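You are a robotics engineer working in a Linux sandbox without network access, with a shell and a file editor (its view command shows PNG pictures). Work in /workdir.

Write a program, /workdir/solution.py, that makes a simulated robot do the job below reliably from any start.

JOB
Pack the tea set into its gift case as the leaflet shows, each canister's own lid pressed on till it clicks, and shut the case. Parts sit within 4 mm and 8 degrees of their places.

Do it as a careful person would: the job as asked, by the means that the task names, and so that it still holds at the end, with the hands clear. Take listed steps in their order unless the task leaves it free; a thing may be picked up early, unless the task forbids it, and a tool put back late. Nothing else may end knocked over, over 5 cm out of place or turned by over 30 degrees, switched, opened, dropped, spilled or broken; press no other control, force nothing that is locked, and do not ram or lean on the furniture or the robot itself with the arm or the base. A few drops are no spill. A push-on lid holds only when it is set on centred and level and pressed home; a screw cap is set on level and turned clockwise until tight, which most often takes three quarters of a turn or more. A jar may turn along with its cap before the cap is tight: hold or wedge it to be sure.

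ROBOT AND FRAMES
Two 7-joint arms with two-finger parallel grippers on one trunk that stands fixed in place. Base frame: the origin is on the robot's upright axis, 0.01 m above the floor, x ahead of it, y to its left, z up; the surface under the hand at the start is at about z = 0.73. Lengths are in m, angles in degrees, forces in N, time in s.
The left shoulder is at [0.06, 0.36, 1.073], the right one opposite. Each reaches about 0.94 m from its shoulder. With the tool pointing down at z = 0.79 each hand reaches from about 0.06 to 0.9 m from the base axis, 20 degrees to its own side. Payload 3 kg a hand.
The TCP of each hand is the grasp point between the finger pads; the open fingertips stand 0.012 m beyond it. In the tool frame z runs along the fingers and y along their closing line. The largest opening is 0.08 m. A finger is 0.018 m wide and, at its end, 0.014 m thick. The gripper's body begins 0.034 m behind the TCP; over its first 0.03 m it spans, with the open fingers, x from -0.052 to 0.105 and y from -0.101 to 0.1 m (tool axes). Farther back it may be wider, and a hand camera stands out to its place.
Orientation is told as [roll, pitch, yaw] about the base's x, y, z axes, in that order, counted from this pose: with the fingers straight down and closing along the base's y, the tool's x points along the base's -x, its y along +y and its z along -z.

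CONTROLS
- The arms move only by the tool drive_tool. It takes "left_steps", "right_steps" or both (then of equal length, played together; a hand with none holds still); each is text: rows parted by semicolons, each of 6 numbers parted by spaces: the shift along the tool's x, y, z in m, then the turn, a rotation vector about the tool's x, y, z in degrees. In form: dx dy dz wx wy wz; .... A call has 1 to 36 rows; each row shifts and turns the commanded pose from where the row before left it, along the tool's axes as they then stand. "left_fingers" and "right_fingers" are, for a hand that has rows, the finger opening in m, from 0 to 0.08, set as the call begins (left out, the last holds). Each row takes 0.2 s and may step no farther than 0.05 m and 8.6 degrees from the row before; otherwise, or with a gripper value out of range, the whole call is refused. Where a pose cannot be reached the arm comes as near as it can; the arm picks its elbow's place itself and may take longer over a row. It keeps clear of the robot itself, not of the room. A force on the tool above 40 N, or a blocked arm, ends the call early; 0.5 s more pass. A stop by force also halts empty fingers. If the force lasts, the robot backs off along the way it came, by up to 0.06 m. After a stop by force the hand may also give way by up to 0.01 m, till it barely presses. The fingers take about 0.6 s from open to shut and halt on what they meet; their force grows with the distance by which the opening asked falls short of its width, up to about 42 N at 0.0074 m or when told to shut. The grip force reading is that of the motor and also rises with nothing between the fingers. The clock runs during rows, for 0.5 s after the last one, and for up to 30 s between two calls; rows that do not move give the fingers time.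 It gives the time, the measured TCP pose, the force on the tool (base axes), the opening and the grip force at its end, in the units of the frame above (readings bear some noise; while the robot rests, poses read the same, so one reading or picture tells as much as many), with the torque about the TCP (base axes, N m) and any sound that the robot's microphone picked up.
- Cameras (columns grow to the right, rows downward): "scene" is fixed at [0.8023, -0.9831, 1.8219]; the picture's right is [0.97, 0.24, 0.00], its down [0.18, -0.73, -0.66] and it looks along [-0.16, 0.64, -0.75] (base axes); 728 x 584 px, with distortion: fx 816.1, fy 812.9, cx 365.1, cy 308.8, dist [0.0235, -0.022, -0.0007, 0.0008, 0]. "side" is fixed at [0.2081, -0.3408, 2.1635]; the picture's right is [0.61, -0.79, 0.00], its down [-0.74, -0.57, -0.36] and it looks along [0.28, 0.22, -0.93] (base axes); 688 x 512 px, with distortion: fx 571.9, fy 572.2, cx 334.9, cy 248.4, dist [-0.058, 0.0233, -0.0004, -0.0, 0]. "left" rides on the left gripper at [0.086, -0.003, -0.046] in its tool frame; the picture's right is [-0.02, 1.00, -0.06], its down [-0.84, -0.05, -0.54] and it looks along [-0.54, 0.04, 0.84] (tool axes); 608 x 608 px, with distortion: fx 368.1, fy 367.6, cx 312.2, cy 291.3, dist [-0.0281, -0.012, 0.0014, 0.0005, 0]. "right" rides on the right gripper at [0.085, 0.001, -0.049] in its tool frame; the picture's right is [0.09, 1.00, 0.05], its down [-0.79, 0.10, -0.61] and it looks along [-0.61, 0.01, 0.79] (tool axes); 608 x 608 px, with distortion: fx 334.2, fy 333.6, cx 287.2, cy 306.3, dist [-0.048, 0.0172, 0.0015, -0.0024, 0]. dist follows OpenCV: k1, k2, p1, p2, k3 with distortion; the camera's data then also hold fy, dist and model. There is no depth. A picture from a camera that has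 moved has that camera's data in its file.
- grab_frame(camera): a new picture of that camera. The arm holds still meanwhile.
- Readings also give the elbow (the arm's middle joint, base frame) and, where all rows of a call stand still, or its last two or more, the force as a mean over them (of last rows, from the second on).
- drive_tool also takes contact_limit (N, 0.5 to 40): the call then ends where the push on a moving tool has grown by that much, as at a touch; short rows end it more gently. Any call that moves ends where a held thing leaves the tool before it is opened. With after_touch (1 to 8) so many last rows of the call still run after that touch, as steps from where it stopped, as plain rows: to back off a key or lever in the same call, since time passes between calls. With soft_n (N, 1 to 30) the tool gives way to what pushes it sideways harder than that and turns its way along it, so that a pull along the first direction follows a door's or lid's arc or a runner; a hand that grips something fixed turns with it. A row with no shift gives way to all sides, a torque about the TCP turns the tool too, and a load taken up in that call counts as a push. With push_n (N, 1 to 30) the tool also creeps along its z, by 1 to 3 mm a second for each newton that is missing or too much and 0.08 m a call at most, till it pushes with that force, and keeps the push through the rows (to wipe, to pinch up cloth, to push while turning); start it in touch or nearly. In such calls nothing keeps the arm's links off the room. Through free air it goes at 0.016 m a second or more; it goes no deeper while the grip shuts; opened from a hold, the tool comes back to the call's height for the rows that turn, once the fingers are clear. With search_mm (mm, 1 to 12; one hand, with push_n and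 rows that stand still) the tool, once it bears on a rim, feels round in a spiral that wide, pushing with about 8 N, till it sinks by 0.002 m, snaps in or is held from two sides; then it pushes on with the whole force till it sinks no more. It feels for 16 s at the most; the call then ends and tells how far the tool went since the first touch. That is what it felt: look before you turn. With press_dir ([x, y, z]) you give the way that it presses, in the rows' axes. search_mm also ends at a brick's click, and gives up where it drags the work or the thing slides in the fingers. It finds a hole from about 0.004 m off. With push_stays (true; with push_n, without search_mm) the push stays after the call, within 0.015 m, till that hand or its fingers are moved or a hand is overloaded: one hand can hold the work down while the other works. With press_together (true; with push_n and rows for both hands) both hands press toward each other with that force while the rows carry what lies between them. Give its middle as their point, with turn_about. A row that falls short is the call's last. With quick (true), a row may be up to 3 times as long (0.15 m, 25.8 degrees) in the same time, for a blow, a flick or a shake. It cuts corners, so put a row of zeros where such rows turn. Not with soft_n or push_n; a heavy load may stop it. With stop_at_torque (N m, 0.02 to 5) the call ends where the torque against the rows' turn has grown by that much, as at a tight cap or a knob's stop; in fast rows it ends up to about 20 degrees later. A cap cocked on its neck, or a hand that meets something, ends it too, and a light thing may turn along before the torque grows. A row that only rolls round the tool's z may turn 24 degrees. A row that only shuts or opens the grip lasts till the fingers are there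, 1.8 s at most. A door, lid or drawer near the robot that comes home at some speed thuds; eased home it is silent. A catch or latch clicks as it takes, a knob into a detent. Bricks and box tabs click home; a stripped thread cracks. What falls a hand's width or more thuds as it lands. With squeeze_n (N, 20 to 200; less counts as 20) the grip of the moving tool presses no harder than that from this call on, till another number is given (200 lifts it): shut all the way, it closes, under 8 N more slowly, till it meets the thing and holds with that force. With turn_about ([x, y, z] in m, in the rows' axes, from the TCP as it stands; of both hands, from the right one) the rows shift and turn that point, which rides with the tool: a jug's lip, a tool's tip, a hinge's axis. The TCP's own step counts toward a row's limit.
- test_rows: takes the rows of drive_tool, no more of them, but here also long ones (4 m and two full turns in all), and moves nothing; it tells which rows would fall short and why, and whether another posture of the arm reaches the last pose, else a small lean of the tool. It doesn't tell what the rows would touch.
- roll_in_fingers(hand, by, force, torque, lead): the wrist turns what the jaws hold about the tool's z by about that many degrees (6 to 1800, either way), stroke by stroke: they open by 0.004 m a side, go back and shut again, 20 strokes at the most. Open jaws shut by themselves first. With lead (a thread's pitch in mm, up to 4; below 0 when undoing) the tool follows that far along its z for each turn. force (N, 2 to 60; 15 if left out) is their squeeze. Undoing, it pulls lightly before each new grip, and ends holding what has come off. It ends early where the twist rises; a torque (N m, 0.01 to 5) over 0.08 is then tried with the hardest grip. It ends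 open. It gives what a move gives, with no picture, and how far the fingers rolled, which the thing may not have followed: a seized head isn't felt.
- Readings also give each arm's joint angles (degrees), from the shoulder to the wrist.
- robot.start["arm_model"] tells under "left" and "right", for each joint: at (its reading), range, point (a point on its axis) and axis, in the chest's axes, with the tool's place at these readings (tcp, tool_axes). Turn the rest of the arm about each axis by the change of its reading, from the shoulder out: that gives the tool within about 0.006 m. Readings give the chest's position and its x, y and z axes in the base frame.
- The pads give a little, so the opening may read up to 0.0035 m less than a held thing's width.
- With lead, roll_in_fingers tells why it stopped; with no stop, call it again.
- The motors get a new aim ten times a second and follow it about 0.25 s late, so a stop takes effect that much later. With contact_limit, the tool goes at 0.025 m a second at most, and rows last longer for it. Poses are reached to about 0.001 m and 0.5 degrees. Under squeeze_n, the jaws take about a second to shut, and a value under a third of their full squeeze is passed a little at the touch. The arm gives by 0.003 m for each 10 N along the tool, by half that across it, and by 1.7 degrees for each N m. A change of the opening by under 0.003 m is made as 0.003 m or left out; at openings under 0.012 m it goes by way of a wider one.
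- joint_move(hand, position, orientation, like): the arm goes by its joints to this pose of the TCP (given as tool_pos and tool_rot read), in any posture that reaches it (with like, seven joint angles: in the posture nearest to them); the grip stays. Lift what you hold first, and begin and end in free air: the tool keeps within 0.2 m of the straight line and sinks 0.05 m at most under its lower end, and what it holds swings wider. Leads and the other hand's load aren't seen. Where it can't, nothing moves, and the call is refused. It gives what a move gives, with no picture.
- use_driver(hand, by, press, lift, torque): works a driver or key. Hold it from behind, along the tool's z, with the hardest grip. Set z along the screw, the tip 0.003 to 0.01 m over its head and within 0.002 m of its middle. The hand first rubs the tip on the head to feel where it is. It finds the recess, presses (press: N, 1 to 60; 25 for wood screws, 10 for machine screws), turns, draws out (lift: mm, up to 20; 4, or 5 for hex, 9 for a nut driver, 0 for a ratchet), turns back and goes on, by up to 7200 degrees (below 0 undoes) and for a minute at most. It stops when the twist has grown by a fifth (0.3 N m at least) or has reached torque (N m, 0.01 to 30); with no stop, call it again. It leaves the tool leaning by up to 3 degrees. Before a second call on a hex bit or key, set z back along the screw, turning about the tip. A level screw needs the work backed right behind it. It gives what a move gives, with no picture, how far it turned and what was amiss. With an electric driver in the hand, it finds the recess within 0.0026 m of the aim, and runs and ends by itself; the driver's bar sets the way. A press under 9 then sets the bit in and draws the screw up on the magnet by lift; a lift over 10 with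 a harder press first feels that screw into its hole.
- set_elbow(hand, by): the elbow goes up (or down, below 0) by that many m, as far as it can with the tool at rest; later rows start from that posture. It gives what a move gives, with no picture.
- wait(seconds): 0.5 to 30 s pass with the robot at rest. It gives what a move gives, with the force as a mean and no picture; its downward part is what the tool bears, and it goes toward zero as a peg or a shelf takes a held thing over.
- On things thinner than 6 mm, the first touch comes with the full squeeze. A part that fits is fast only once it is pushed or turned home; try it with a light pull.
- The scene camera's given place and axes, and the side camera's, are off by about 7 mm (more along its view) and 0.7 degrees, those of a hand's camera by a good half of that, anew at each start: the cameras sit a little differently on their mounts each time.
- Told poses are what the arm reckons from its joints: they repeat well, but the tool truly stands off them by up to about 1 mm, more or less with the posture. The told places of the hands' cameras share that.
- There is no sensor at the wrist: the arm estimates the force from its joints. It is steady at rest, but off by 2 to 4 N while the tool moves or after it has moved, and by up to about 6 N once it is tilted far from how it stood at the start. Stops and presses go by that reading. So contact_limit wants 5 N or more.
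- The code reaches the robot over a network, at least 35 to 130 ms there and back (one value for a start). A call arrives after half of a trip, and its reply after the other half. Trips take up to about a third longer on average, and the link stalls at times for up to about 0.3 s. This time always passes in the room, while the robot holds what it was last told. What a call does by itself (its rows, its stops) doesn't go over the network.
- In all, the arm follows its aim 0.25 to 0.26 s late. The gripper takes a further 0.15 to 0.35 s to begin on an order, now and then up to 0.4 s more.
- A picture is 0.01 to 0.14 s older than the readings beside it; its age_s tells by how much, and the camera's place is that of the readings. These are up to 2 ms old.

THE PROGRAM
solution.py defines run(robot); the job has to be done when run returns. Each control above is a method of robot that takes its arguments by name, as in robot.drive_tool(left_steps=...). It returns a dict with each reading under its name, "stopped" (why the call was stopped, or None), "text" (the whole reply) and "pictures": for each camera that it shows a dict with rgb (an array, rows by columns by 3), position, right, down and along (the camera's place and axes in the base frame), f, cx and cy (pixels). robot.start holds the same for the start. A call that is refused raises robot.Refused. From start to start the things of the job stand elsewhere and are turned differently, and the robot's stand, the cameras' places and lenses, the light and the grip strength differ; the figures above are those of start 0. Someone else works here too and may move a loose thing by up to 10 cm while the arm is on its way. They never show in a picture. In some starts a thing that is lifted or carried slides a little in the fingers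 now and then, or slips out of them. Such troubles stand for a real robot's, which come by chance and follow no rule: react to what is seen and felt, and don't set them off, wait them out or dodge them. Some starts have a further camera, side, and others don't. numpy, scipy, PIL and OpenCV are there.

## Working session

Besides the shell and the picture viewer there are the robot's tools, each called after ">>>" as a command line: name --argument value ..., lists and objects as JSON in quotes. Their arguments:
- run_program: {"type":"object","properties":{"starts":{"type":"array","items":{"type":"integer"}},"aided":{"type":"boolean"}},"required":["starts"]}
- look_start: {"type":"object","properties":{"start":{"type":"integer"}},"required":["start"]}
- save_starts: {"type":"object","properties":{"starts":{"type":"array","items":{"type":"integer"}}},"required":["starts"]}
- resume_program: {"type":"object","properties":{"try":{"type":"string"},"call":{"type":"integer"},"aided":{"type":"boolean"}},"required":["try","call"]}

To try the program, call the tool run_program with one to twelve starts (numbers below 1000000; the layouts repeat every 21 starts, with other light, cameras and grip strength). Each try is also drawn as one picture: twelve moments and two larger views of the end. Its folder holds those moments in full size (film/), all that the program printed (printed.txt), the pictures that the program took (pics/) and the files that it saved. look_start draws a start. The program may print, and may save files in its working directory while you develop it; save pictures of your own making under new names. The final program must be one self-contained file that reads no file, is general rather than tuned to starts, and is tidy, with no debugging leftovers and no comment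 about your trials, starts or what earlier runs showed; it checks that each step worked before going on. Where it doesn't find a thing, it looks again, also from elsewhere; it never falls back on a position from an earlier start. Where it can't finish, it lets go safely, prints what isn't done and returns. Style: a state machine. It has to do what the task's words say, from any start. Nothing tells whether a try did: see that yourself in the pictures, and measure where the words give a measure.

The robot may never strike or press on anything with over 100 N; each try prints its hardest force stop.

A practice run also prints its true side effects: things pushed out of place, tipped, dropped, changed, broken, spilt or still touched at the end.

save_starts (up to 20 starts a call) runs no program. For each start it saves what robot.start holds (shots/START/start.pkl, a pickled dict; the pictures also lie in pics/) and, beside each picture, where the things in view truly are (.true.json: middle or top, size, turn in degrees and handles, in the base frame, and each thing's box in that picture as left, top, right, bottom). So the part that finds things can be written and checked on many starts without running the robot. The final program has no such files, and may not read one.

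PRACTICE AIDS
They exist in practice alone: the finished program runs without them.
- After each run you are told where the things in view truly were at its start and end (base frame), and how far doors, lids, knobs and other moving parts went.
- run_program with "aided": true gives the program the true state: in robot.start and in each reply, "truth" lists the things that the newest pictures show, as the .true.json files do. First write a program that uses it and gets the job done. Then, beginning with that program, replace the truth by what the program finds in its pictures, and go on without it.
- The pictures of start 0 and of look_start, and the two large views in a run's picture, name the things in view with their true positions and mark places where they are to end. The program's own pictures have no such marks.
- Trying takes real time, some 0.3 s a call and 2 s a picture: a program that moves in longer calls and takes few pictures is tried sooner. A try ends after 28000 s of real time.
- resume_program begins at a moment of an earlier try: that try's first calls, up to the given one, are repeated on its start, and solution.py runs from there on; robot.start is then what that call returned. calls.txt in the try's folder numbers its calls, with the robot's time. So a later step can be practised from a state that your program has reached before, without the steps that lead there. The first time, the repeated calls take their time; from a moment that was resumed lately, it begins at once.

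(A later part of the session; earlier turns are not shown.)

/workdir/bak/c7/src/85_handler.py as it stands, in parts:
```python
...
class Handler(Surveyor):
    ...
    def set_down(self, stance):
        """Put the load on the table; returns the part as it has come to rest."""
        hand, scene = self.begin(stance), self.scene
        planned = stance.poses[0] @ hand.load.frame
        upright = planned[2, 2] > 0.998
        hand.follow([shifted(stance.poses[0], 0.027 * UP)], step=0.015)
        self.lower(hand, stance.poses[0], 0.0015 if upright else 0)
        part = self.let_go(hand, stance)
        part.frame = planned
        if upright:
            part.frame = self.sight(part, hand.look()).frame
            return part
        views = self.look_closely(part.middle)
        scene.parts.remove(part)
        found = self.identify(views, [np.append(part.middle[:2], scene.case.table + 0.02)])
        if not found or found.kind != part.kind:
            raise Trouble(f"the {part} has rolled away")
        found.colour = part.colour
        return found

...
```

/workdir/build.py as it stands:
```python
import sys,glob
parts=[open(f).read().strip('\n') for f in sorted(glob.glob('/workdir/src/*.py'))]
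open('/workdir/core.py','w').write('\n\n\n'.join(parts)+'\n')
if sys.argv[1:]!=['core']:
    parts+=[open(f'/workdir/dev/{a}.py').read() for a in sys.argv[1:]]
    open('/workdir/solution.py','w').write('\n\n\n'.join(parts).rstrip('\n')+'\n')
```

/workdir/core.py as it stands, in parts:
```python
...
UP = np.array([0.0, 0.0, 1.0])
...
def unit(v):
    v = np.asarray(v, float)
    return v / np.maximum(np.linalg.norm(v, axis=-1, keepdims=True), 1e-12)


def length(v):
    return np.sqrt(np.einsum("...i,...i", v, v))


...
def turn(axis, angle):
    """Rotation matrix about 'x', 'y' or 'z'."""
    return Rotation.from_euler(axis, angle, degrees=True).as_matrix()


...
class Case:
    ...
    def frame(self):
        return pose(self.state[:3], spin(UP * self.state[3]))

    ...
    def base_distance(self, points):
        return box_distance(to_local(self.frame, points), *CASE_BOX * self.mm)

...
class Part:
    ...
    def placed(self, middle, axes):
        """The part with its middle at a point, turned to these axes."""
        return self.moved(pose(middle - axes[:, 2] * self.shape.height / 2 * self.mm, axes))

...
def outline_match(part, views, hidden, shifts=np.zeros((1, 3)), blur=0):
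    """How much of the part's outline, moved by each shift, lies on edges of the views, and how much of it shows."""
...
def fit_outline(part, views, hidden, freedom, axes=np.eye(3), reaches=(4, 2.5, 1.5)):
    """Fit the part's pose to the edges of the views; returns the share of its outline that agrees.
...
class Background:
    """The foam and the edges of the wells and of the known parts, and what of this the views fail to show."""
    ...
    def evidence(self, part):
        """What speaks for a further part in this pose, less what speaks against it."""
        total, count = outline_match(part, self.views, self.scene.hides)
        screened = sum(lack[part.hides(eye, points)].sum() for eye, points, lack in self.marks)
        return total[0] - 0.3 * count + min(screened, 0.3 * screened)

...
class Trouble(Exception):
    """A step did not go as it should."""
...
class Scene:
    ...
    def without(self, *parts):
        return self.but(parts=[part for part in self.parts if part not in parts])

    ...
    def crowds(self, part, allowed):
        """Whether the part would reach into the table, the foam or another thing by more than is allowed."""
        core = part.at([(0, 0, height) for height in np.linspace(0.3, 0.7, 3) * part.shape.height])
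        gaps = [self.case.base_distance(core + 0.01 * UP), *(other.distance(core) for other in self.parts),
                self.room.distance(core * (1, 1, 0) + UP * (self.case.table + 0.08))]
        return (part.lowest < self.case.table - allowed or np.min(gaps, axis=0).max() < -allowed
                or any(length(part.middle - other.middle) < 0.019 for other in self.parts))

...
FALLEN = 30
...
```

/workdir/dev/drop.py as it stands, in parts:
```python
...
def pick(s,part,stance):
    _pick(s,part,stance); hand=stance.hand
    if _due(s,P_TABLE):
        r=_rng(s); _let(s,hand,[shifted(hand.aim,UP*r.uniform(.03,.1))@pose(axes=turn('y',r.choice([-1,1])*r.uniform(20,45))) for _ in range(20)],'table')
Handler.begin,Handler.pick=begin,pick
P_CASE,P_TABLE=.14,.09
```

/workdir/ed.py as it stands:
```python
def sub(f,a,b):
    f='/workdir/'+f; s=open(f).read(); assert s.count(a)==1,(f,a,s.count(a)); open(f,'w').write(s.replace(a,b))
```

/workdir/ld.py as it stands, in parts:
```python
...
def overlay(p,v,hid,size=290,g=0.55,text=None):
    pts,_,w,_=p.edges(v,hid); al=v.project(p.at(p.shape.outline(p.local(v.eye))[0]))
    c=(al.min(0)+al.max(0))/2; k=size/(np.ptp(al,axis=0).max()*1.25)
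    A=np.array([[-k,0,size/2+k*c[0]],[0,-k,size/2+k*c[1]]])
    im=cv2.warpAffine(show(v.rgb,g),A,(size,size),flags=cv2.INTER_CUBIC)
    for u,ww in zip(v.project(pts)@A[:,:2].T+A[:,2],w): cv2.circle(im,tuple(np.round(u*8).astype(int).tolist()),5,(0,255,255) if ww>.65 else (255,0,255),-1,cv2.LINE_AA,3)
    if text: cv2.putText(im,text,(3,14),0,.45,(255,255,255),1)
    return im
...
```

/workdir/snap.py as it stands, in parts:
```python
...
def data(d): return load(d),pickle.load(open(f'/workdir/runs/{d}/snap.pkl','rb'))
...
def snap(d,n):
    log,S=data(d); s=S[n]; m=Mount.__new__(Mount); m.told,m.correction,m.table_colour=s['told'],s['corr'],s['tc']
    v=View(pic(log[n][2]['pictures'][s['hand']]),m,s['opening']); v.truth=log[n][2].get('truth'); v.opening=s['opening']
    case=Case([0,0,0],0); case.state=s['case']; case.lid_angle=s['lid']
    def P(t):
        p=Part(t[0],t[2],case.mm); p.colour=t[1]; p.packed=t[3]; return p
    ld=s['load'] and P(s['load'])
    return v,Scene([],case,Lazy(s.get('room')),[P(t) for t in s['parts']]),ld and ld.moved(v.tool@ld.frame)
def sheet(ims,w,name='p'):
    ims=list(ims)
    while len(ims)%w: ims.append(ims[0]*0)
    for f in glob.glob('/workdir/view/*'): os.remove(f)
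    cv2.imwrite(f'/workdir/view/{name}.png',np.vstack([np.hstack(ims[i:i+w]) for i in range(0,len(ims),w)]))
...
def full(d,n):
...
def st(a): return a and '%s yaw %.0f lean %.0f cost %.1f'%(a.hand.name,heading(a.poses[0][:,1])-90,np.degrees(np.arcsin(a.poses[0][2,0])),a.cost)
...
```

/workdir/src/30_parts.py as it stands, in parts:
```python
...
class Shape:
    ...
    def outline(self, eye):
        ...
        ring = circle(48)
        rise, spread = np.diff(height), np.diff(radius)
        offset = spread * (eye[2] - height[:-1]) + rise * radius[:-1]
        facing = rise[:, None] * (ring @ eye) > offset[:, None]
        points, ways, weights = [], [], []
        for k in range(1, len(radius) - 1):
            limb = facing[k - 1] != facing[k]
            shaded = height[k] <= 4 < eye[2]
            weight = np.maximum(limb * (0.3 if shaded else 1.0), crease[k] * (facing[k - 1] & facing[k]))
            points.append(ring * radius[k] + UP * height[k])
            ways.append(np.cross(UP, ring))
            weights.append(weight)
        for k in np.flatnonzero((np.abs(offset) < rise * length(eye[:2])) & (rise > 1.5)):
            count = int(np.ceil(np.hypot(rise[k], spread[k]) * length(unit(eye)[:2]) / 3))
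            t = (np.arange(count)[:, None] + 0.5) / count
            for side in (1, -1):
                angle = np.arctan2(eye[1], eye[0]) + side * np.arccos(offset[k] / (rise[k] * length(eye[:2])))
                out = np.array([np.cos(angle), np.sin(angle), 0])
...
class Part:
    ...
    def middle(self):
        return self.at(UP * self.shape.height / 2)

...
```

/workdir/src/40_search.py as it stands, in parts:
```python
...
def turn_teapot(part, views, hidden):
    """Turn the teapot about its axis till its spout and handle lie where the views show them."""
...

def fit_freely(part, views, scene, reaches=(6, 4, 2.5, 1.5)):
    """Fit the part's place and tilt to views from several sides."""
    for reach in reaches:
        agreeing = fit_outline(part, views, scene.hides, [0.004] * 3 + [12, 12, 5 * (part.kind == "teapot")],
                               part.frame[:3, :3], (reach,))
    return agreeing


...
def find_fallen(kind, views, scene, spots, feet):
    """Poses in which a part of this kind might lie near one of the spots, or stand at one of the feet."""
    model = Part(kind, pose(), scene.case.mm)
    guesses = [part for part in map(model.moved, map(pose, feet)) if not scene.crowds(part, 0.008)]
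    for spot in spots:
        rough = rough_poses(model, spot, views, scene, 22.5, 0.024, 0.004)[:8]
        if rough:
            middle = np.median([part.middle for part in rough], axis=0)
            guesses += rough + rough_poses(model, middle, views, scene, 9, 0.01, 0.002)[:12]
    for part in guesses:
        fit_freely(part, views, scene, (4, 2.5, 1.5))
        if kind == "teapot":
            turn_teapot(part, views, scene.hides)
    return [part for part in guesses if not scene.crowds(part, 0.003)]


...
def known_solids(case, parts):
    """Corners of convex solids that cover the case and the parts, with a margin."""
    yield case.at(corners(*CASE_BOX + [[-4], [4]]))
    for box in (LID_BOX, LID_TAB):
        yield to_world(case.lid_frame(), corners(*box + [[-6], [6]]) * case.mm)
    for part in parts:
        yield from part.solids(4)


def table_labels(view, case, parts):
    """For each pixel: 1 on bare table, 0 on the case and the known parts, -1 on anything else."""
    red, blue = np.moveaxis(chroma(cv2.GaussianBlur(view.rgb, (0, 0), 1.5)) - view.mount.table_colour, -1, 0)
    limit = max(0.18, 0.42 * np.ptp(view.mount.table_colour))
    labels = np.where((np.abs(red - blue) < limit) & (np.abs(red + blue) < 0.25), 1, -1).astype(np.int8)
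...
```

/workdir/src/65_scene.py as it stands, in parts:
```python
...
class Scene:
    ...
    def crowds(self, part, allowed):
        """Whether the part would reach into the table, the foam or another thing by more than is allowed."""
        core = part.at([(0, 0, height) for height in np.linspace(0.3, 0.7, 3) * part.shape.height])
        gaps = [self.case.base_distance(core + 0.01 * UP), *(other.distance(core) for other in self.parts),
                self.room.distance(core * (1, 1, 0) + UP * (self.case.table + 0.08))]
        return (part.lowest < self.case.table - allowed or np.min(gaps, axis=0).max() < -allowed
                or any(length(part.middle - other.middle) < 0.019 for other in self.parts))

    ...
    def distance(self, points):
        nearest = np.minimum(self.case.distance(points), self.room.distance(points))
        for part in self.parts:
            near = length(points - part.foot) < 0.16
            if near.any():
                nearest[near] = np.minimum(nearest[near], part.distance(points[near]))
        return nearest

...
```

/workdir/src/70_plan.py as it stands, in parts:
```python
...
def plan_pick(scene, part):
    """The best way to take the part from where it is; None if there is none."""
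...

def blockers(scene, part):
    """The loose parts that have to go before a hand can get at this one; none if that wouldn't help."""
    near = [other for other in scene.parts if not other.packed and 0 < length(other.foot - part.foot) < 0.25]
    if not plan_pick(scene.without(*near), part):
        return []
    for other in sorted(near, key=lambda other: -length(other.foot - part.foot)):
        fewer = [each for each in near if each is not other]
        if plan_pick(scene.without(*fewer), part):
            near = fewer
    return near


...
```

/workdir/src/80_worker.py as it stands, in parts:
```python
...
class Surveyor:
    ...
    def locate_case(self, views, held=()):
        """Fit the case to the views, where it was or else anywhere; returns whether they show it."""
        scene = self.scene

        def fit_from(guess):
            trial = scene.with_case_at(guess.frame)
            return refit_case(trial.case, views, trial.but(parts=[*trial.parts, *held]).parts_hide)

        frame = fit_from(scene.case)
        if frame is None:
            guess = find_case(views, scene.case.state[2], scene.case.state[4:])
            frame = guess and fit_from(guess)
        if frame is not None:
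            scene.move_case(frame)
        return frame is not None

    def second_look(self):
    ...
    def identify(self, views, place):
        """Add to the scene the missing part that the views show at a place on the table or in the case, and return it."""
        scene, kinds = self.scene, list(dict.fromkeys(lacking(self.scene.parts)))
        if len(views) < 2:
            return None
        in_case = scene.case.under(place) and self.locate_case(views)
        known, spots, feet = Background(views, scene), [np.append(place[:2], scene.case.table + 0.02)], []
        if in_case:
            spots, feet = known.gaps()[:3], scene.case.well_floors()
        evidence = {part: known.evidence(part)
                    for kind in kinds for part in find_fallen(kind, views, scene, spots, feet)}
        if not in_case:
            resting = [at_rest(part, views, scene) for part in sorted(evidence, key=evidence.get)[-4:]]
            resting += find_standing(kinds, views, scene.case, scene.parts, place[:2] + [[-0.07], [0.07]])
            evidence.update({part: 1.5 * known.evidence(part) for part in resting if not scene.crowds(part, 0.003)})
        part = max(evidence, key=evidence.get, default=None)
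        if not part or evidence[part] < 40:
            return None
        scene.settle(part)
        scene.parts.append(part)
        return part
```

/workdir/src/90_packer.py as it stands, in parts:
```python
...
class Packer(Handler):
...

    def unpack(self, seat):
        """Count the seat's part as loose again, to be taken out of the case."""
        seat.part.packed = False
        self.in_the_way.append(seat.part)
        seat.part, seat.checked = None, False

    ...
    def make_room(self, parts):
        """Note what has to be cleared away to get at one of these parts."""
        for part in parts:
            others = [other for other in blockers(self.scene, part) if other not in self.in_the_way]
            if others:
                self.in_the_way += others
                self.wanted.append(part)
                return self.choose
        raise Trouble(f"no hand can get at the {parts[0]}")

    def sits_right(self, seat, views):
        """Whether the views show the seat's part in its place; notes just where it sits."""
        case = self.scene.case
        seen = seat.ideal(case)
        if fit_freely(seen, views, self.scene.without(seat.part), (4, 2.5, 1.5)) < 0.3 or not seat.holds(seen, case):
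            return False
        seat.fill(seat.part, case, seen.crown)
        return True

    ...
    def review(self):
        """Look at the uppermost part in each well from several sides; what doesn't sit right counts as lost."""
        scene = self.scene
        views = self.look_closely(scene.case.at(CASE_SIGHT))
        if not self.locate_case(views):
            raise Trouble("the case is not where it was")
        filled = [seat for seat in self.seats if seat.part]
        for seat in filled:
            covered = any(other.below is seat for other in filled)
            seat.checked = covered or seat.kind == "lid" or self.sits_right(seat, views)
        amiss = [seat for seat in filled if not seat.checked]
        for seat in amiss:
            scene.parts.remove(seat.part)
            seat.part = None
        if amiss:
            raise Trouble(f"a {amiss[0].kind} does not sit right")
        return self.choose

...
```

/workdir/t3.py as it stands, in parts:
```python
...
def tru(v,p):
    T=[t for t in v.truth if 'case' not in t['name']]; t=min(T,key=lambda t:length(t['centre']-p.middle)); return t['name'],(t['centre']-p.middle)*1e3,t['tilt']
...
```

View /workdir/view/p.png

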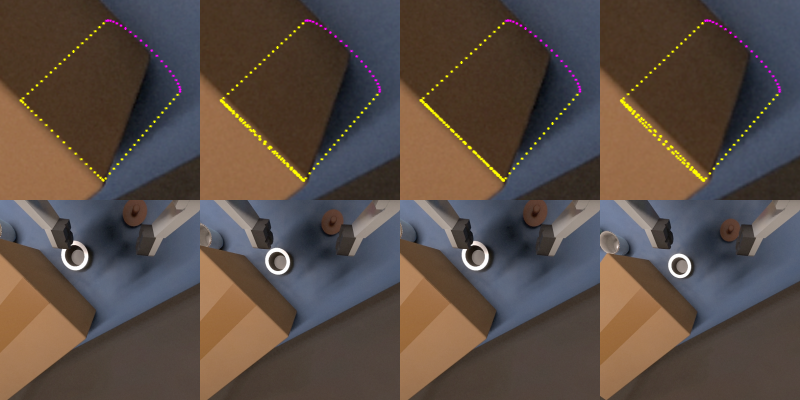

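```bash
cd /workdir && python3 - <<'E'
from ed import sub
sub('src/65_scene.py','''        gaps = [self.case.base_distance(core + 0.01 * UP), *(other.distance(core) for other in self.parts),
                self.room.distance(core * (1, 1, 0) + UP * (self.case.table + 0.08))]
        return (part.lowest < self.case.table - allowed or np.min(gaps, axis=0).max() < -allowed
''','''        gaps = [self.case.base_distance(core + 0.01 * UP), *(other.distance(core) for other in self.parts)]
        to_tall_things = self.room.distance(np.append(part.middle[:2], self.case.table + 0.08))
        return (part.lowest < self.case.table - allowed or np.min(gaps, axis=0).max() < -allowed or to_tall_things < 0.008
''')
sub('src/30_parts.py','''            weight = np.maximum(limb * (0.3 if shaded else 1.0), crease[k] * (facing[k - 1] & facing[k]))
''','''            openness = min(1.0, 0.3 + 2.5 * abs(unit(eye - UP * height[k])[2]))
            weight = openness * np.maximum(limb * (0.3 if shaded else 1.0), crease[k] * (facing[k - 1] & facing[k]))
''')
E
python3 build.py log drop rec; python3 t3.py 023_56:141,233,465 018_15:442,476,640 > f1.txt & python3 t3.py 018_13:488,650 022_53:259 019_19:177; wait; cat f1.txt
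```

```text
018_start13 488 cup 81 white tasting cup [-0.1  0.7 -1.5] 81 | free [(81, 108)] rest [(81, 101)] 8s
018_start13 650 cup 0 white tasting cup [-0.3  0.5  1.1] 0 | free [(179, 67)] rest [(180, 33), (0, 60)] 8s
022_start53 259 cup 0 white tasting cup [0.8 0.4 1. ] 0 | free [(16, 65)] rest [(180, 16), (0, 52)] 8s
019_start19 177 None | free [(85, 2)] rest [(89, -1)] 7s
023_start56 141 beaker 91 green serving beaker [-0.   0.4 -1.5] 91 | free [(91, 175)] rest [] 15s
023_start56 233 None | free [(58, -6)] rest [(89, -26)] 9s
023_start56 465 None | free [(118, -14)] rest [(89, -54)] 8s
018_start15 442 cup 81 green tasting cup [-0.1  0.6  0.3] 81 | free [(81, 85)] rest [(81, 85)] 7s
018_start15 476 cup 81 green tasting cup [-0.3  0.1  0.3] 81 | free [(81, 46)] rest [(81, 44)] 7s
018_start15 640 cup 81 green tasting cup [-0.4  0.1 -0.2] 81 | free [(82, 52)] rest [(81, 49)] 7s
```

>>> run_program --starts '[55,57,56,58]' --aided true

```text
start 55: the program ran to its end; ended at 1587 s after 850 calls; force stops 0; side effects: none; picture: runs/024_start55/film.png
truly, at the start (base frame, m): wooden gift case middle [0.615, 0.007, 0.751], turned -61.0 degrees; small clay teapot middle [0.387, 0.225, 0.759], turned 95.0 degrees; small clay lid middle [0.88, -0.063, 0.748], turned -80.0 degrees; green serving beaker middle [0.588, 0.235, 0.762], turned -28.0 degrees; tea strainer middle [0.378, 0.084, 0.749], turned 37.0 degrees; white tasting cup middle [0.794, 0.219, 0.756], turned -39.0 degrees; white tasting cup middle [0.804, -0.243, 0.756], turned -77.0 degrees; white tasting cup middle [0.881, 0.04, 0.756], turned -78.0 degrees; green tasting cup middle [0.562, -0.261, 0.756], turned -77.0 degrees; green tasting cup middle [0.478, 0.335,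 0.756], turned -165.0 degrees; green tasting cup middle [0.694, 0.274, 0.756], turned 56.0 degrees; red tea canister middle [0.41, 0.459, 0.764], turned -13.0 degrees; black tea canister middle [0.667, 0.33, 0.764], turned 46.0 degrees; blue tea canister middle [0.409, -0.22, 0.764], turned -9.0 degrees; red canister lid middle [0.74, 0.462, 0.743], turned -109.0 degrees; black canister lid middle [0.35, -0.224, 0.743], turned -114.0 degrees
truly, at the end (base frame, m): wooden gift case middle [0.575, -0.113, 0.751], turned -151.0 degrees; small clay teapot middle [0.676, -0.131, 0.769], turned -151.0 degrees; small clay lid middle [0.675, -0.131, 0.799], turned 178.0 degrees; green serving beaker middle [0.574, -0.189, 0.772], turned -159.0 degrees; tea strainer middle [0.574, -0.189, 0.795], turned 20.0 degrees; white tasting cup middle [0.664, -0.05, 0.766], turned -60.0 degrees; white tasting cup middle [0.602, -0.084, 0.766], turned -110.0 degrees; white tasting cup middle [0.541, -0.118, 0.766], turned 113.0 degrees; green tasting cup middle [0.509, -0.06, 0.766], turned 2.0 degrees; green tasting cup middle [0.571, -0.026, 0.766], turned 104.0 degrees; green tasting cup middle [0.632, 0.008, 0.766], turned 55.0 degrees; red tea canister middle [0.514, -0.228, 0.774], turned 35.0 degrees; black tea canister middle [0.478, -0.166, 0.774], turned 35.0 degrees; blue tea canister middle [0.444, -0.103, 0.774], turned -20.0 degrees; red canister lid middle [0.514, -0.228, 0.801], turned -150.0 degrees; black canister lid middle [0.478, -0.166, 0.801], turned -155.0 degrees

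start 57: the program ran to its end; ended at 2318 s after 1195 calls; force stops 0; side effects: none; picture: runs/024_start57/film.png
truly, at the start (base frame, m): wooden gift case middle [0.627, 0.009, 0.762], turned -109.0 degrees; small clay teapot middle [0.388, 0.203, 0.769], turned 102.0 degrees; small clay lid middle [0.507, 0.492, 0.758], turned -169.0 degrees; green serving beaker middle [0.539, -0.186, 0.773], turned 178.0 degrees; tea strainer middle [0.752, -0.354, 0.759], turned 133.0 degrees; white tasting cup middle [0.747, 0.317, 0.766], turned -89.0 degrees; white tasting cup middle [0.445, 0.349, 0.766], turned 168.0 degrees; white tasting cup middle [0.743, 0.212, 0.766], turned 126.0 degrees; green tasting cup middle [0.894, -0.041, 0.766], turned 34.0 degrees; green tasting cup middle [0.821, 0.165, 0.766], turned -95.0 degrees; green tasting cup middle [0.547, -0.317, 0.766], turned -151.0 degrees; red tea canister middle [0.66, -0.248, 0.775], turned -32.0 degrees; black tea canister middle [0.73, 0.434, 0.775], turned -29.0 degrees; blue tea canister middle [0.664, 0.221, 0.775], turned -56.0 degrees; red canister lid middle [0.819, -0.151, 0.754], turned -124.0 degrees; black canister lid middle [0.401, -0.221, 0.754], turned 138.0 degrees
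truly, at the end (base frame, m): wooden gift case middle [0.469, 0.092, 0.762], turned -111.0 degrees; small clay teapot middle [0.558, 0.144, 0.779], turned -109.0 degrees; small clay lid middle [0.558, 0.143, 0.809], turned -180.0 degrees; green serving beaker middle [0.517, 0.033, 0.783], turned 117.0 degrees; tea strainer middle [0.517, 0.033, 0.806], turned 163.0 degrees; white tasting cup middle [0.471, 0.133, 0.776], turned 110.0 degrees; white tasting cup middle [0.495, 0.199, 0.776], turned 77.0 degrees; white tasting cup middle [0.447, 0.067, 0.776], turned 125.0 degrees; green tasting cup middle [0.385, 0.09, 0.776], turned 83.0 degrees; green tasting cup middle [0.435, 0.221, 0.776], turned -151.0 degrees; green tasting cup middle [0.409, 0.157, 0.776], turned -139.0 degrees; red tea canister middle [0.498, -0.036, 0.785], turned -102.0 degrees; black tea canister middle [0.429, -0.011, 0.785], turned 20.0 degrees; blue tea canister middle [0.362, 0.016, 0.785], turned 157.0 degrees; red canister lid middle [0.498, -0.036, 0.812], turned 54.0 degrees; black canister lid middle [0.429, -0.011, 0.812], turned 58.0 degrees

start 56: the program ran to its end; ended at 1431 s after 771 calls; force stops 0; side effects: none; picture: runs/024_start56/film.png
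truly, at the start (base frame, m): wooden gift case middle [0.582, 0.046, 0.756], turned -83.0 degrees; small clay teapot middle [0.437, 0.298, 0.764], turned 11.0 degrees; small clay lid middle [0.868, -0.042, 0.753], turned 39.0 degrees; green serving beaker middle [0.766, -0.148, 0.767], turned -42.0 degrees; tea strainer middle [0.873, -0.181, 0.754], turned -55.0 degrees; white tasting cup middle [0.467, -0.365, 0.761], turned -137.0 degrees; white tasting cup middle [0.751, -0.286, 0.761], turned 157.0 degrees; white tasting cup middle [0.435, 0.4, 0.761], turned 62.0 degrees; green tasting cup middle [0.702, -0.323, 0.761], turned 70.0 degrees; green tasting cup middle [0.751, 0.313, 0.761], turned 71.0 degrees; green tasting cup middle [0.678, 0.28, 0.761], turned -161.0 degrees; red tea canister middle [0.684, -0.194, 0.769], turned -74.0 degrees; black tea canister middle [0.665, 0.342, 0.769], turned -169.0 degrees; blue tea canister middle [0.388, 0.043, 0.769], turned 4.0 degrees; red canister lid middle [0.393, -0.055, 0.749], turned -54.0 degrees; black canister lid middle [0.588, -0.204, 0.749], turned 141.0 degrees
truly, at the end (base frame, m): wooden gift case middle [0.621, 0.004, 0.756], turned -23.0 degrees; small clay teapot middle [0.575, 0.091, 0.774], turned -23.0 degrees; small clay lid middle [0.575, 0.091, 0.803], turned -64.0 degrees; green serving beaker middle [0.681, 0.05, 0.777], turned 22.0 degrees; tea strainer middle [0.681, 0.049, 0.799], turned -168.0 degrees; white tasting cup middle [0.583, 0.008, 0.77], turned -160.0 degrees; white tasting cup middle [0.646, -0.018, 0.77], turned -20.0 degrees; white tasting cup middle [0.52, 0.035, 0.77], turned 48.0 degrees; green tasting cup middle [0.495, -0.024, 0.77], turned 122.0 degrees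; green tasting cup middle [0.62, -0.077, 0.77], turned -127.0 degrees; green tasting cup middle [0.557, -0.051, 0.77], turned 65.0 degrees; red tea canister middle [0.747, 0.027, 0.779], turned 29.0 degrees; black tea canister middle [0.72, -0.038, 0.779], turned -2.0 degrees; blue tea canister middle [0.693, -0.103, 0.779], turned -109.0 degrees; red canister lid middle [0.747, 0.027, 0.805], turned -18.0 degrees; black canister lid middle [0.72, -0.038, 0.805], turned 178.0 degrees

start 58: the program ran to its end; ended at 1554 s after 810 calls; force stops 0; side effects: none; picture: runs/024_start58/film.png
truly, at the start (base frame, m): wooden gift case middle [0.641, 0.038, 0.758], turned -94.0 degrees; small clay teapot middle [0.381, 0.205, 0.765], turned 125.0 degrees; small clay lid middle [0.439, 0.351, 0.754], turned 37.0 degrees; green serving beaker middle [0.746, -0.272, 0.769], turned 10.0 degrees; tea strainer middle [0.852, 0.082, 0.755], turned -72.0 degrees; white tasting cup middle [0.477, -0.061, 0.762], turned -30.0 degrees; white tasting cup middle [0.764, 0.247, 0.762], turned 129.0 degrees; white tasting cup middle [0.757, 0.388, 0.762], turned 116.0 degrees; green tasting cup middle [0.524, -0.375, 0.762], turned 3.0 degrees; green tasting cup middle [0.708, 0.289, 0.762], turned 110.0 degrees; green tasting cup middle [0.621, 0.302, 0.762], turned 177.0 degrees; red tea canister middle [0.51, 0.425, 0.771], turned 113.0 degrees; black tea canister middle [0.52, -0.25, 0.771], turned -19.0 degrees; blue tea canister middle [0.527, -0.193, 0.771], turned 72.0 degrees; red canister lid middle [0.773, -0.359, 0.75], turned 31.0 degrees; black canister lid middle [0.874, -0.105, 0.75], turned 166.0 degrees
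truly, at the end (base frame, m): wooden gift case middle [0.64, 0.038, 0.758], turned -19.0 degrees; small clay teapot middle [0.589, 0.123, 0.775], turned -20.0 degrees; small clay lid middle [0.59, 0.124, 0.804], turned -32.0 degrees; green serving beaker middle [0.698, 0.087, 0.778], turned 60.0 degrees; tea strainer middle [0.697, 0.087, 0.8], turned 9.0 degrees; white tasting cup middle [0.601, 0.04, 0.772], turned 172.0 degrees; white tasting cup middle [0.548, 0.1, 0.795], turned 178.0 degrees; white tasting cup middle [0.535, 0.06, 0.772], turned 21.0 degrees; green tasting cup middle [0.524, -0.375, 0.762], turned 3.0 degrees; green tasting cup middle [0.708, 0.289, 0.762], turned 110.0 degrees; green tasting cup middle [0.621, 0.302, 0.762], turned 177.0 degrees; red tea canister middle [0.51, 0.425, 0.771], turned 113.0 degrees; black tea canister middle [0.52, -0.25, 0.771], turned -19.0 degrees; blue tea canister middle [0.527, -0.193, 0.771], turned 72.0 degrees; red canister lid middle [0.773, -0.359, 0.75], turned 31.0 degrees; black canister lid middle [0.874, -0.105, 0.75], turned 166.0 degrees
Not done: no hand can get at the white cup. Not packed: white cup, green cup, green cup, green cup, red canister, black canister, blue canister, red lid, black lid, blue lid. The case is not shut.
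```

```bash
cd /workdir; for s in 55 56 57 58; do echo -- $s; grep -E 'FORCED|TROUBLE|FALLEN|EXC|LID' runs/024_start$s/out.txt | sed 's/  */ /g; s/\.[0-9]*//g; s/tasting //; s/TROUBLE the/T/' | grep -v 'not in the fingers' | cut -c1-140 | head -22; done
```

```text
-- 55
139 FORCED table beaker [587 235 903]
140 ~SLID drive_tool beaker [ 50 -0 163] tilt 90 vs 25
176 FALLEN ['beaker'] 4 [454 246 749] beaker [464 256 760] tilt 89 ev 41 green serving beaker [ 0 -0 1] 90
242 ~SLID drive_tool strainer [ 15 -10 72 ] tilt 5 vs 0
281 FALLEN ['strainer'] 4 [390 70 749] strainer [385 66 748] tilt 0 ev 199 tea strainer [-0 -0 0] 0
348 T white cup is not where it was
387 FALLEN ['cup'] 4 [286 86 749] cup [289 81 754] tilt 0 ev 71 white cup [ 0 -0 1] 0
413 FORCED table white cup [288 81 922]
414 ~SLID drive_tool white cup [ 17 -0 170 ] tilt 81 vs 23
451 FALLEN ['cup'] 4 [362 26 749] cup [357 25 756] tilt 81 ev 89 white cup [ 0 -0 -0] 81
530 FORCED case green cup [612 7 870]
531 ~SLID drive_tool green cup [-0 -0 68] tilt 0 vs 0
569 FALLEN ['cup'] 4 [ 894 -210 749] None
569 FALLEN ['cup'] 0 [ 730 -238 749] None
578 FALLEN ['cup'] 4 [565 -96 762] cup [613 7 783] tilt 0 ev 85 green cup [-0 -0 0] 0
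849 LID 0
-- 56
95 FORCED case beaker [628 94 917]
96 ~SLID drive_tool beaker [ 3 -0 104] tilt 0 vs 0
133 FALLEN ['beaker'] 3 [826 126 755] None
145 FALLEN ['beaker'] 4 [614 -12 767] beaker [626 89 794] tilt 0 ev 231 green serving beaker [0 0 0] 0
415 ~SLID joint_move green cup [-2 0 2] tilt 17 vs 18
417 ~SLID joint_move green cup [-4 0 2] tilt 3 vs 0
418 ~SLID drive_tool green cup [-3 0 2] tilt 3 vs 0
419 ~SLID drive_tool green cup [-3 0 2] tilt 2 vs 0
458 ~SLID drive_tool red canister [-1 5 67] tilt 0 vs 0
495 FALLEN ['canister'] 4 [ 682 -194 755] canister [ 681 -188 769 ] tilt 0 ev 183 red tea canister [ 0 -0 0 ] 0
661 FORCED case blue lid [ 732 -173 926]
700 FALLEN ['lid'] 4 [ 734 -182 755] lid [ 737 -182 748] tilt 0 ev 66 black canister lid [-16 145 56] 0
770 LID 0
-- 57
72 T teapot is not where it was
113 FALLEN ['teapot'] 4 [302 230 760] teapot [305 212 768] tilt 0 ev 174 small clay teapot [-0 -1 0] 0
221 ~SLID joint_move teapot [-0 0 3] tilt 1 vs 0
222 ~SLID joint_move teapot [-0 0 3] tilt 1 vs 0
306 ~SLID drive_tool white cup [ 2 -57 79] tilt 81 vs 0
346 FALLEN ['cup'] 4 [690 70 760] None
356 FALLEN ['cup'] 4 [630 298 760] cup [631 304 768] tilt 81 ev 64 white cup [-0 -0 -1] 81
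410 EXC ^^^^^^^^^
446 FALLEN ['cup'] 4 [642 362 760] cup [641 360 765] tilt 0 ev 89 white cup [-0 -0 0] 0
469 ~SLID drive_tool green cup [-6 -0 54] tilt 0 vs 0
510 FALLEN ['cup'] 4 [686 50 760] None
520 FALLEN ['cup'] 4 [618 466 760] cup [618 466 765] tilt 0 ev 119 green cup [-0 -0 0] 0
548 FORCED case green cup [381 131 915]
549 ~SLID drive_tool green cup [ 40 -13 103] tilt 81 vs 0
591 FALLEN ['cup'] 4 [678 30 760] None
603 FALLEN ['cup'] 4 [702 134 760] None
614 FALLEN ['cup'] 4 [446 94 773] cup [418 110 794 ] tilt 80 ev 104 green cup [-0 -0 -0 ] 81
639 EXC ^^^^^^^^^
675 FALLEN ['cup'] 4 [522 398 760] cup [519 393 765] tilt 0 ev 91 green cup [ 0 -0 0] 0
771 FORCED case black canister [347 15 882]
772 ~SLID drive_tool black canister [-59 75 80 ] tilt 114 vs 0
813 FALLEN ['canister'] 4 [682 38 760] None
-- 58
143 FORCED case teapot [500 27 885]
144 ~SLID drive_tool teapot [ 0 0 84] tilt 0 vs 0
184 FALLEN ['teapot'] 4 [478 242 757] None
193 FALLEN ['teapot'] 4 [598 18 770] teapot [500 28 793 ] tilt 1 ev 163 small clay teapot [-1 -0 -0 ] 0
347 FORCED case white cup [573 68 875]
348 ~SLID drive_tool white cup [ 0 -0 68] tilt 0 vs 0
389 FALLEN ['cup'] 4 [846 178 757] None
401 FALLEN ['cup'] 4 [635 19 769] cup [573 70 796] tilt 171 ev 96 white cup [ 0 -2 -7] 0
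408 ~SLID drive_tool white cup [ 1 -0 7] tilt 0 vs 171
409 ~SLID joint_move white cup [1 0 7] tilt 47 vs 124
410 ~SLID joint_move white cup [ 1 -0 7] tilt 84 vs 93
411 ~SLID joint_move white cup [ 1 -0 7] tilt 84 vs 93
412 ~SLID drive_tool white cup [ 2 -0 7] tilt 84 vs 93
413 ~SLID drive_tool white cup [ 1 -0 7] tilt 84 vs 93
425 EXC ^^^^^^^^^
461 FALLEN ['cup'] 4 [370 162 757] cup [369 168 764 ] tilt 81 ev 81 white cup [-1 -0 -1 ] 81
546 FORCED case white cup [579 66 909]
547 ~SLID drive_tool white cup [17 41 96] tilt 96 vs 0
589 FALLEN ['cup'] 4 [846 178 757] None
601 FALLEN ['cup'] 4 [634 19 769] cup [548 100 795 ] tilt 96 ev 106 white cup [-0 -0 -0 ] 96
601 TROUBLE no hand can get at the white cup
627 TROUBLE no hand can get at the white cup
```

```bash
cd /workdir && grep -m1 -A14 EXC runs/024_start57/out.txt | tail -9| cut -c1-160 | head -5; awk '$1>=813' runs/024_start57/out.txt | grep -E '^[0-9]+ (FORCED|TROUBLE|FALLEN|EXC|LID)' | sed 's/  */ /g; s/\.[0-9]*//g; s/tasting //; s/TROUBLE the/T/' | cut -c1-140; cat > t8.py <<'E'
from t3 import *
I=[]
for run,n,k in (('024_start58',401,'cup'),('024_start55',176,'beaker'),('024_start58',601,'cup')):
    log,S=data(run); ns=[m for m in S if m<=n and S[m]['fr']=='look_at'][-4:]
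    V=[snap(run,m)[0] for m in ns]; s=snap(run,min(m for m in S if m>n))[1]; p=s.parts[-1]; s=s.without(p); B=Background(V,s)
    print(p.tilt,B.evidence(p),outline_match(p,V,s.hides))
    if n==401:
        p=p.placed(p.middle+tru(V[-1],p)[1]/1e3,np.eye(3)); fit_outline(p,V,s.hides,[.002,.002,.0005,0,0,0]); print(B.evidence(p),outline_match(p,V,s.hides),tru(V[-1],p))
    I+=[overlay(p,v,s.hides,200,.8) for v in V]
sheet(I,4)
E
python3 t8.py
```

```text
                                ~~~~~~~~~~~~^^^^^^^^^^^^^^^^^
  File "solution.py", line 669, in placed
    return self.moved(pose(middle - axes[:, 2] * self.shape.height / 2 * self.mm, axes))
                           ~~~~~~~^~~~~~~~~~~~~~~~~~~~~~~~~~~~~~~~~~~~~~~~~~~~~~
ValueError: operands could not be broadcast together with shapes (4,) (3,) 
813 FALLEN ['canister'] 4 [682 38 760] None
825 FALLEN ['canister'] 4 [706 130 760] None
839 FALLEN ['canister'] 4 [662 -2 760] None
853 FALLEN ['canister'] 4 [447 95 774 ] canister [438 -11 791 ] tilt 112 ev 159 black tea canister [ 0 -0 -0 ] 114
858 T left hand did not get to its grip: out of reach
899 FALLEN ['canister'] 4 [686 50 761] None
911 FALLEN ['canister'] 4 [706 134 761] None
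923 FALLEN ['canister'] 4 [662 2 761] None
932 FALLEN ['canister'] 4 [447 95 774 ] canister [438 -11 790] tilt 112 ev 155 black tea canister [ 0 -0 0] 114
960 EXC ^^^^^^^^^
999 FALLEN ['canister'] 4 [678 30 760] None
1010 FALLEN ['canister'] 4 [ 506 -242 760] canister [ 511 -243 774] tilt 0 ev 161 black tea canister [ 0 -0 0] 0
1194 LID 0
171.7123266675006 96.89021296842594 (array([123.7]), np.float64(255.0))
118.15495035317231 (array([151.9]), np.float64(288.0)) ('white tasting cup', array([-0.1, -0.9,  0.6]), 0)
89.00000000000001 41.064812314712356 (array([126.5]), np.float64(284.74714712234555))
96.87847268421275 106.46939840173496 (array([137.]), np.float64(195.0))
```

View /workdir/view/p.png

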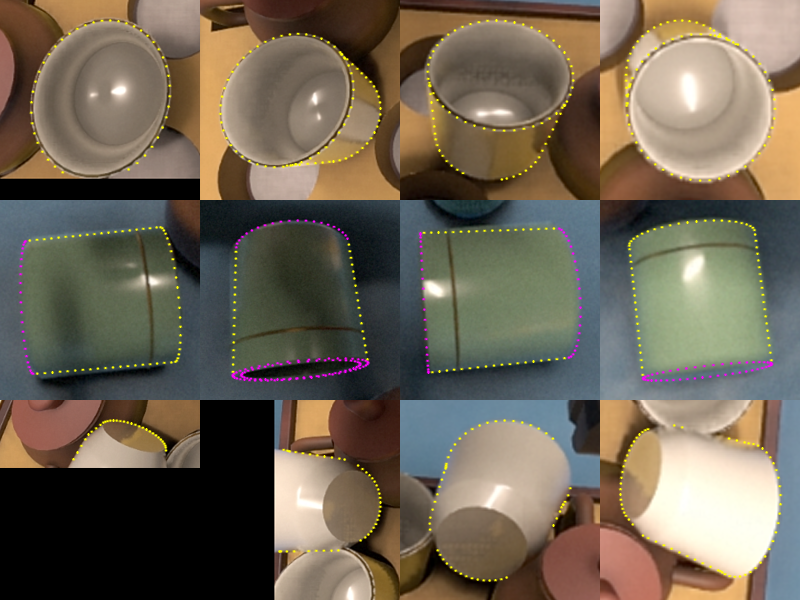

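```bash
cd /workdir && python3 - <<'E'
from ed import sub
sub('src/85_handler.py',"self.identify(views, [np.append(part.middle[:2], scene.case.table + 0.02)])","self.identify(views, part.middle)")
sub('src/40_search.py','''    for part in guesses:
        fit_freely(part, views, scene, (4, 2.5, 1.5))
        if kind == "teapot":
            turn_teapot(part, views, scene.hides)
''','''    guesses.sort(key=lambda part: -fit_freely(part, views, scene))
    flipped = [part.placed(part.middle + along * part.frame[:3, 2], part.frame[:3, :3] @ turn("x", 180))
               for part in guesses[:3] for along in (-0.007, 0, 0.007)]
    guesses += [part for part in flipped if fit_freely(part, views, scene) > 0.3]
    for part in guesses if kind == "teapot" else ():
        turn_teapot(part, views, scene.hides)
''')
sub('src/40_search.py','''def fit_freely(part, views, scene, reaches=(6, 4, 2.5, 1.5)):
    """Fit the part's place and tilt to views from several sides."""
    for reach in reaches:
''','''def fit_freely(part, views, scene):
    """Fit the part's place and tilt to views from several sides; returns the share of its outline that agrees."""
    for reach in (4, 2.5, 1.5):
''')
sub('src/90_packer.py',"self.scene.without(seat.part), (4, 2.5, 1.5))","self.scene.without(seat.part))")
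sub('src/80_worker.py','''            evidence.update({part: 1.5 * known.evidence(part) for part in resting if not scene.crowds(part, 0.003)})
''','''            evidence |= {part: 1.5 * known.evidence(part) + 10 for part in resting if not scene.crowds(part, 0.003)}
''')
sub('src/70_plan.py','''def blockers(scene, part):
    """The loose parts that have to go before a hand can get at this one; none if that wouldn't help."""
    near = [other for other in scene.parts if not other.packed and 0 < length(other.foot - part.foot) < 0.25]
''','''def blockers(scene, part, movable):
    """Which of the movable parts have to go before a hand can get at this one; none if that wouldn't help."""
    near = [other for other in movable if 0 < length(other.foot - part.foot) < 0.25]
''')
sub('src/90_packer.py','''        for part in parts:
            others = [other for other in blockers(self.scene, part) if other not in self.in_the_way]
            if others:
                self.in_the_way += others
                self.wanted.append(part)
                return self.choose
        raise Trouble(f"no hand can get at the {parts[0]}")
''','''        scene = self.scene
        for part in parts:
            others = [other for other in blockers(scene, part) if other not in self.in_the_way]
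            if others:
                self.in_the_way += others
                self.wanted.append(part)
                return self.choose
        beside = [seat for seat in self.uppermost() if seat.kind != "lid"
                  and seat.part.distance(parts[0].middle) < 0.05 and plan_pick(scene, seat.part)]
        if not beside:
            raise Trouble(f"no hand can get at the {parts[0]}")
        self.unpack(min(beside, key=lambda seat: seat.part.distance(parts[0].middle)))
        return self.choose
''')
sub('src/70_plan.py','''def blockers(scene, part, movable):
    """Which of the movable parts have to go before a hand can get at this one; none if that wouldn't help."""
    near = [other for other in movable if 0 < length(other.foot - part.foot) < 0.25]
''','''def blockers(scene, part):
    """The loose parts that have to go before a hand can get at this one; none if that wouldn't help."""
    near = [other for other in scene.parts if not other.packed and 0 < length(other.foot - part.foot) < 0.25]
''')
sub('src/90_packer.py','''    def unpack(self, seat):''','''    def uppermost(self):
        """The filled seats that have no filled seat above them."""
        filled = [seat for seat in self.seats if seat.part]
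        return [seat for seat in filled if not any(other.below is seat for other in filled)]

    def unpack(self, seat):''')
sub('src/90_packer.py','''        filled = [seat for seat in self.seats if seat.part]
        for seat in filled:
            covered = any(other.below is seat for other in filled)
            seat.checked = covered or seat.kind == "lid" or self.sits_right(seat, views)
''','''        filled = [seat for seat in self.seats if seat.part]
        for seat in filled:
            seat.checked = seat not in self.uppermost() or seat.kind == "lid" or self.sits_right(seat, views)
''')
sub('src/90_packer.py','"""Note what has to be cleared away to get at one of these parts."""','"""Note what has to be cleared away, or else taken out of the case again, to get at one of these parts."""')
E
python3 build.py log drop rec; python3 t3.py 024_58:401,601 024_55:176 > f1.txt &
cd /workdir; cat > t8.py <<'E'
from snap import *
run,n='024_start58',601
log,S=data(run); s=full(run,min(m for m in S if m>n)); p=s.parts[-1]
for _ in range(5):
    if plan_pick(s,p): print('ok',st(plan_pick(s,p))); break
    B=[(round(q.distance(p.middle)*1e3),str(q),st(plan_pick(s,q)),q) for q in s.parts if q.packed and q.distance(p.middle)<.05]; print([b[:3] for b in B])
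    B=[b for b in B if b[2] and not (b[1]=='teapot' and any(q.kind=='clay lid' for q in s.parts))]
    if not B: break
    s=s.without(min(B,key=lambda b:b[0])[3])
E
python3 t8.py; wait; cat f1.txt
```

```text
[(18, 'teapot', None), (24, 'clay lid', 'right yaw 51 lean 0 cost 1.3'), (17, 'white cup', 'left yaw -79 lean 12 cost 1.8')]
[(18, 'teapot', None), (24, 'clay lid', 'right yaw 51 lean 0 cost 1.3')]
ok right yaw -33 lean -23 cost 5.3
024_start58 401 cup 2 white tasting cup [-0.3 -1.  -0.1] 0 | free [(2, 125)] rest [] 10s
024_start58 601 cup 97 white tasting cup [-0.7 -0.8 -0. ] 96 | free [(97, 106)] rest [] 14s
024_start55 176 beaker 89 green serving beaker [ 0.7 -0.2  1.2] 90 | free [(92, 54)] rest [(89, 42)] 8s
```

```bash
cd /workdir && sed -i "s/if _due(s,P_TABLE):/if _due(s,P_TABLE*(3.5 if part.kind in('lid','clay lid','strainer','teapot') else .3)):/; s/P_CASE,P_TABLE=.14,.09/P_CASE,P_TABLE=.11,.09/" dev/drop.py && python3 build.py log drop rec && cat > srep.sh <<'E'
for d in runs/$1*; do echo -- $d; grep -E '^[0-9]+ (FORCED|TROUBLE|FALLEN|EXC|LID|CRASH|WRONG)' $d/out.txt | sed -E "s/ +/ /g; s/\.[0-9]*//g; s/tasting //; s/TROUBLE the/T/; s/FALLEN \[[^]]*\] [0-9] \[[^]]*\]/F/" | grep -v 'not in the fingers\|F None' | cut -c1-130 | head -${2:-20}; done
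E
rm -rf runs/023_* runs/021_*; df -h /workdir | tail -1
```

```text
/dev/vda        252G  5.9G   76G   8% /
```

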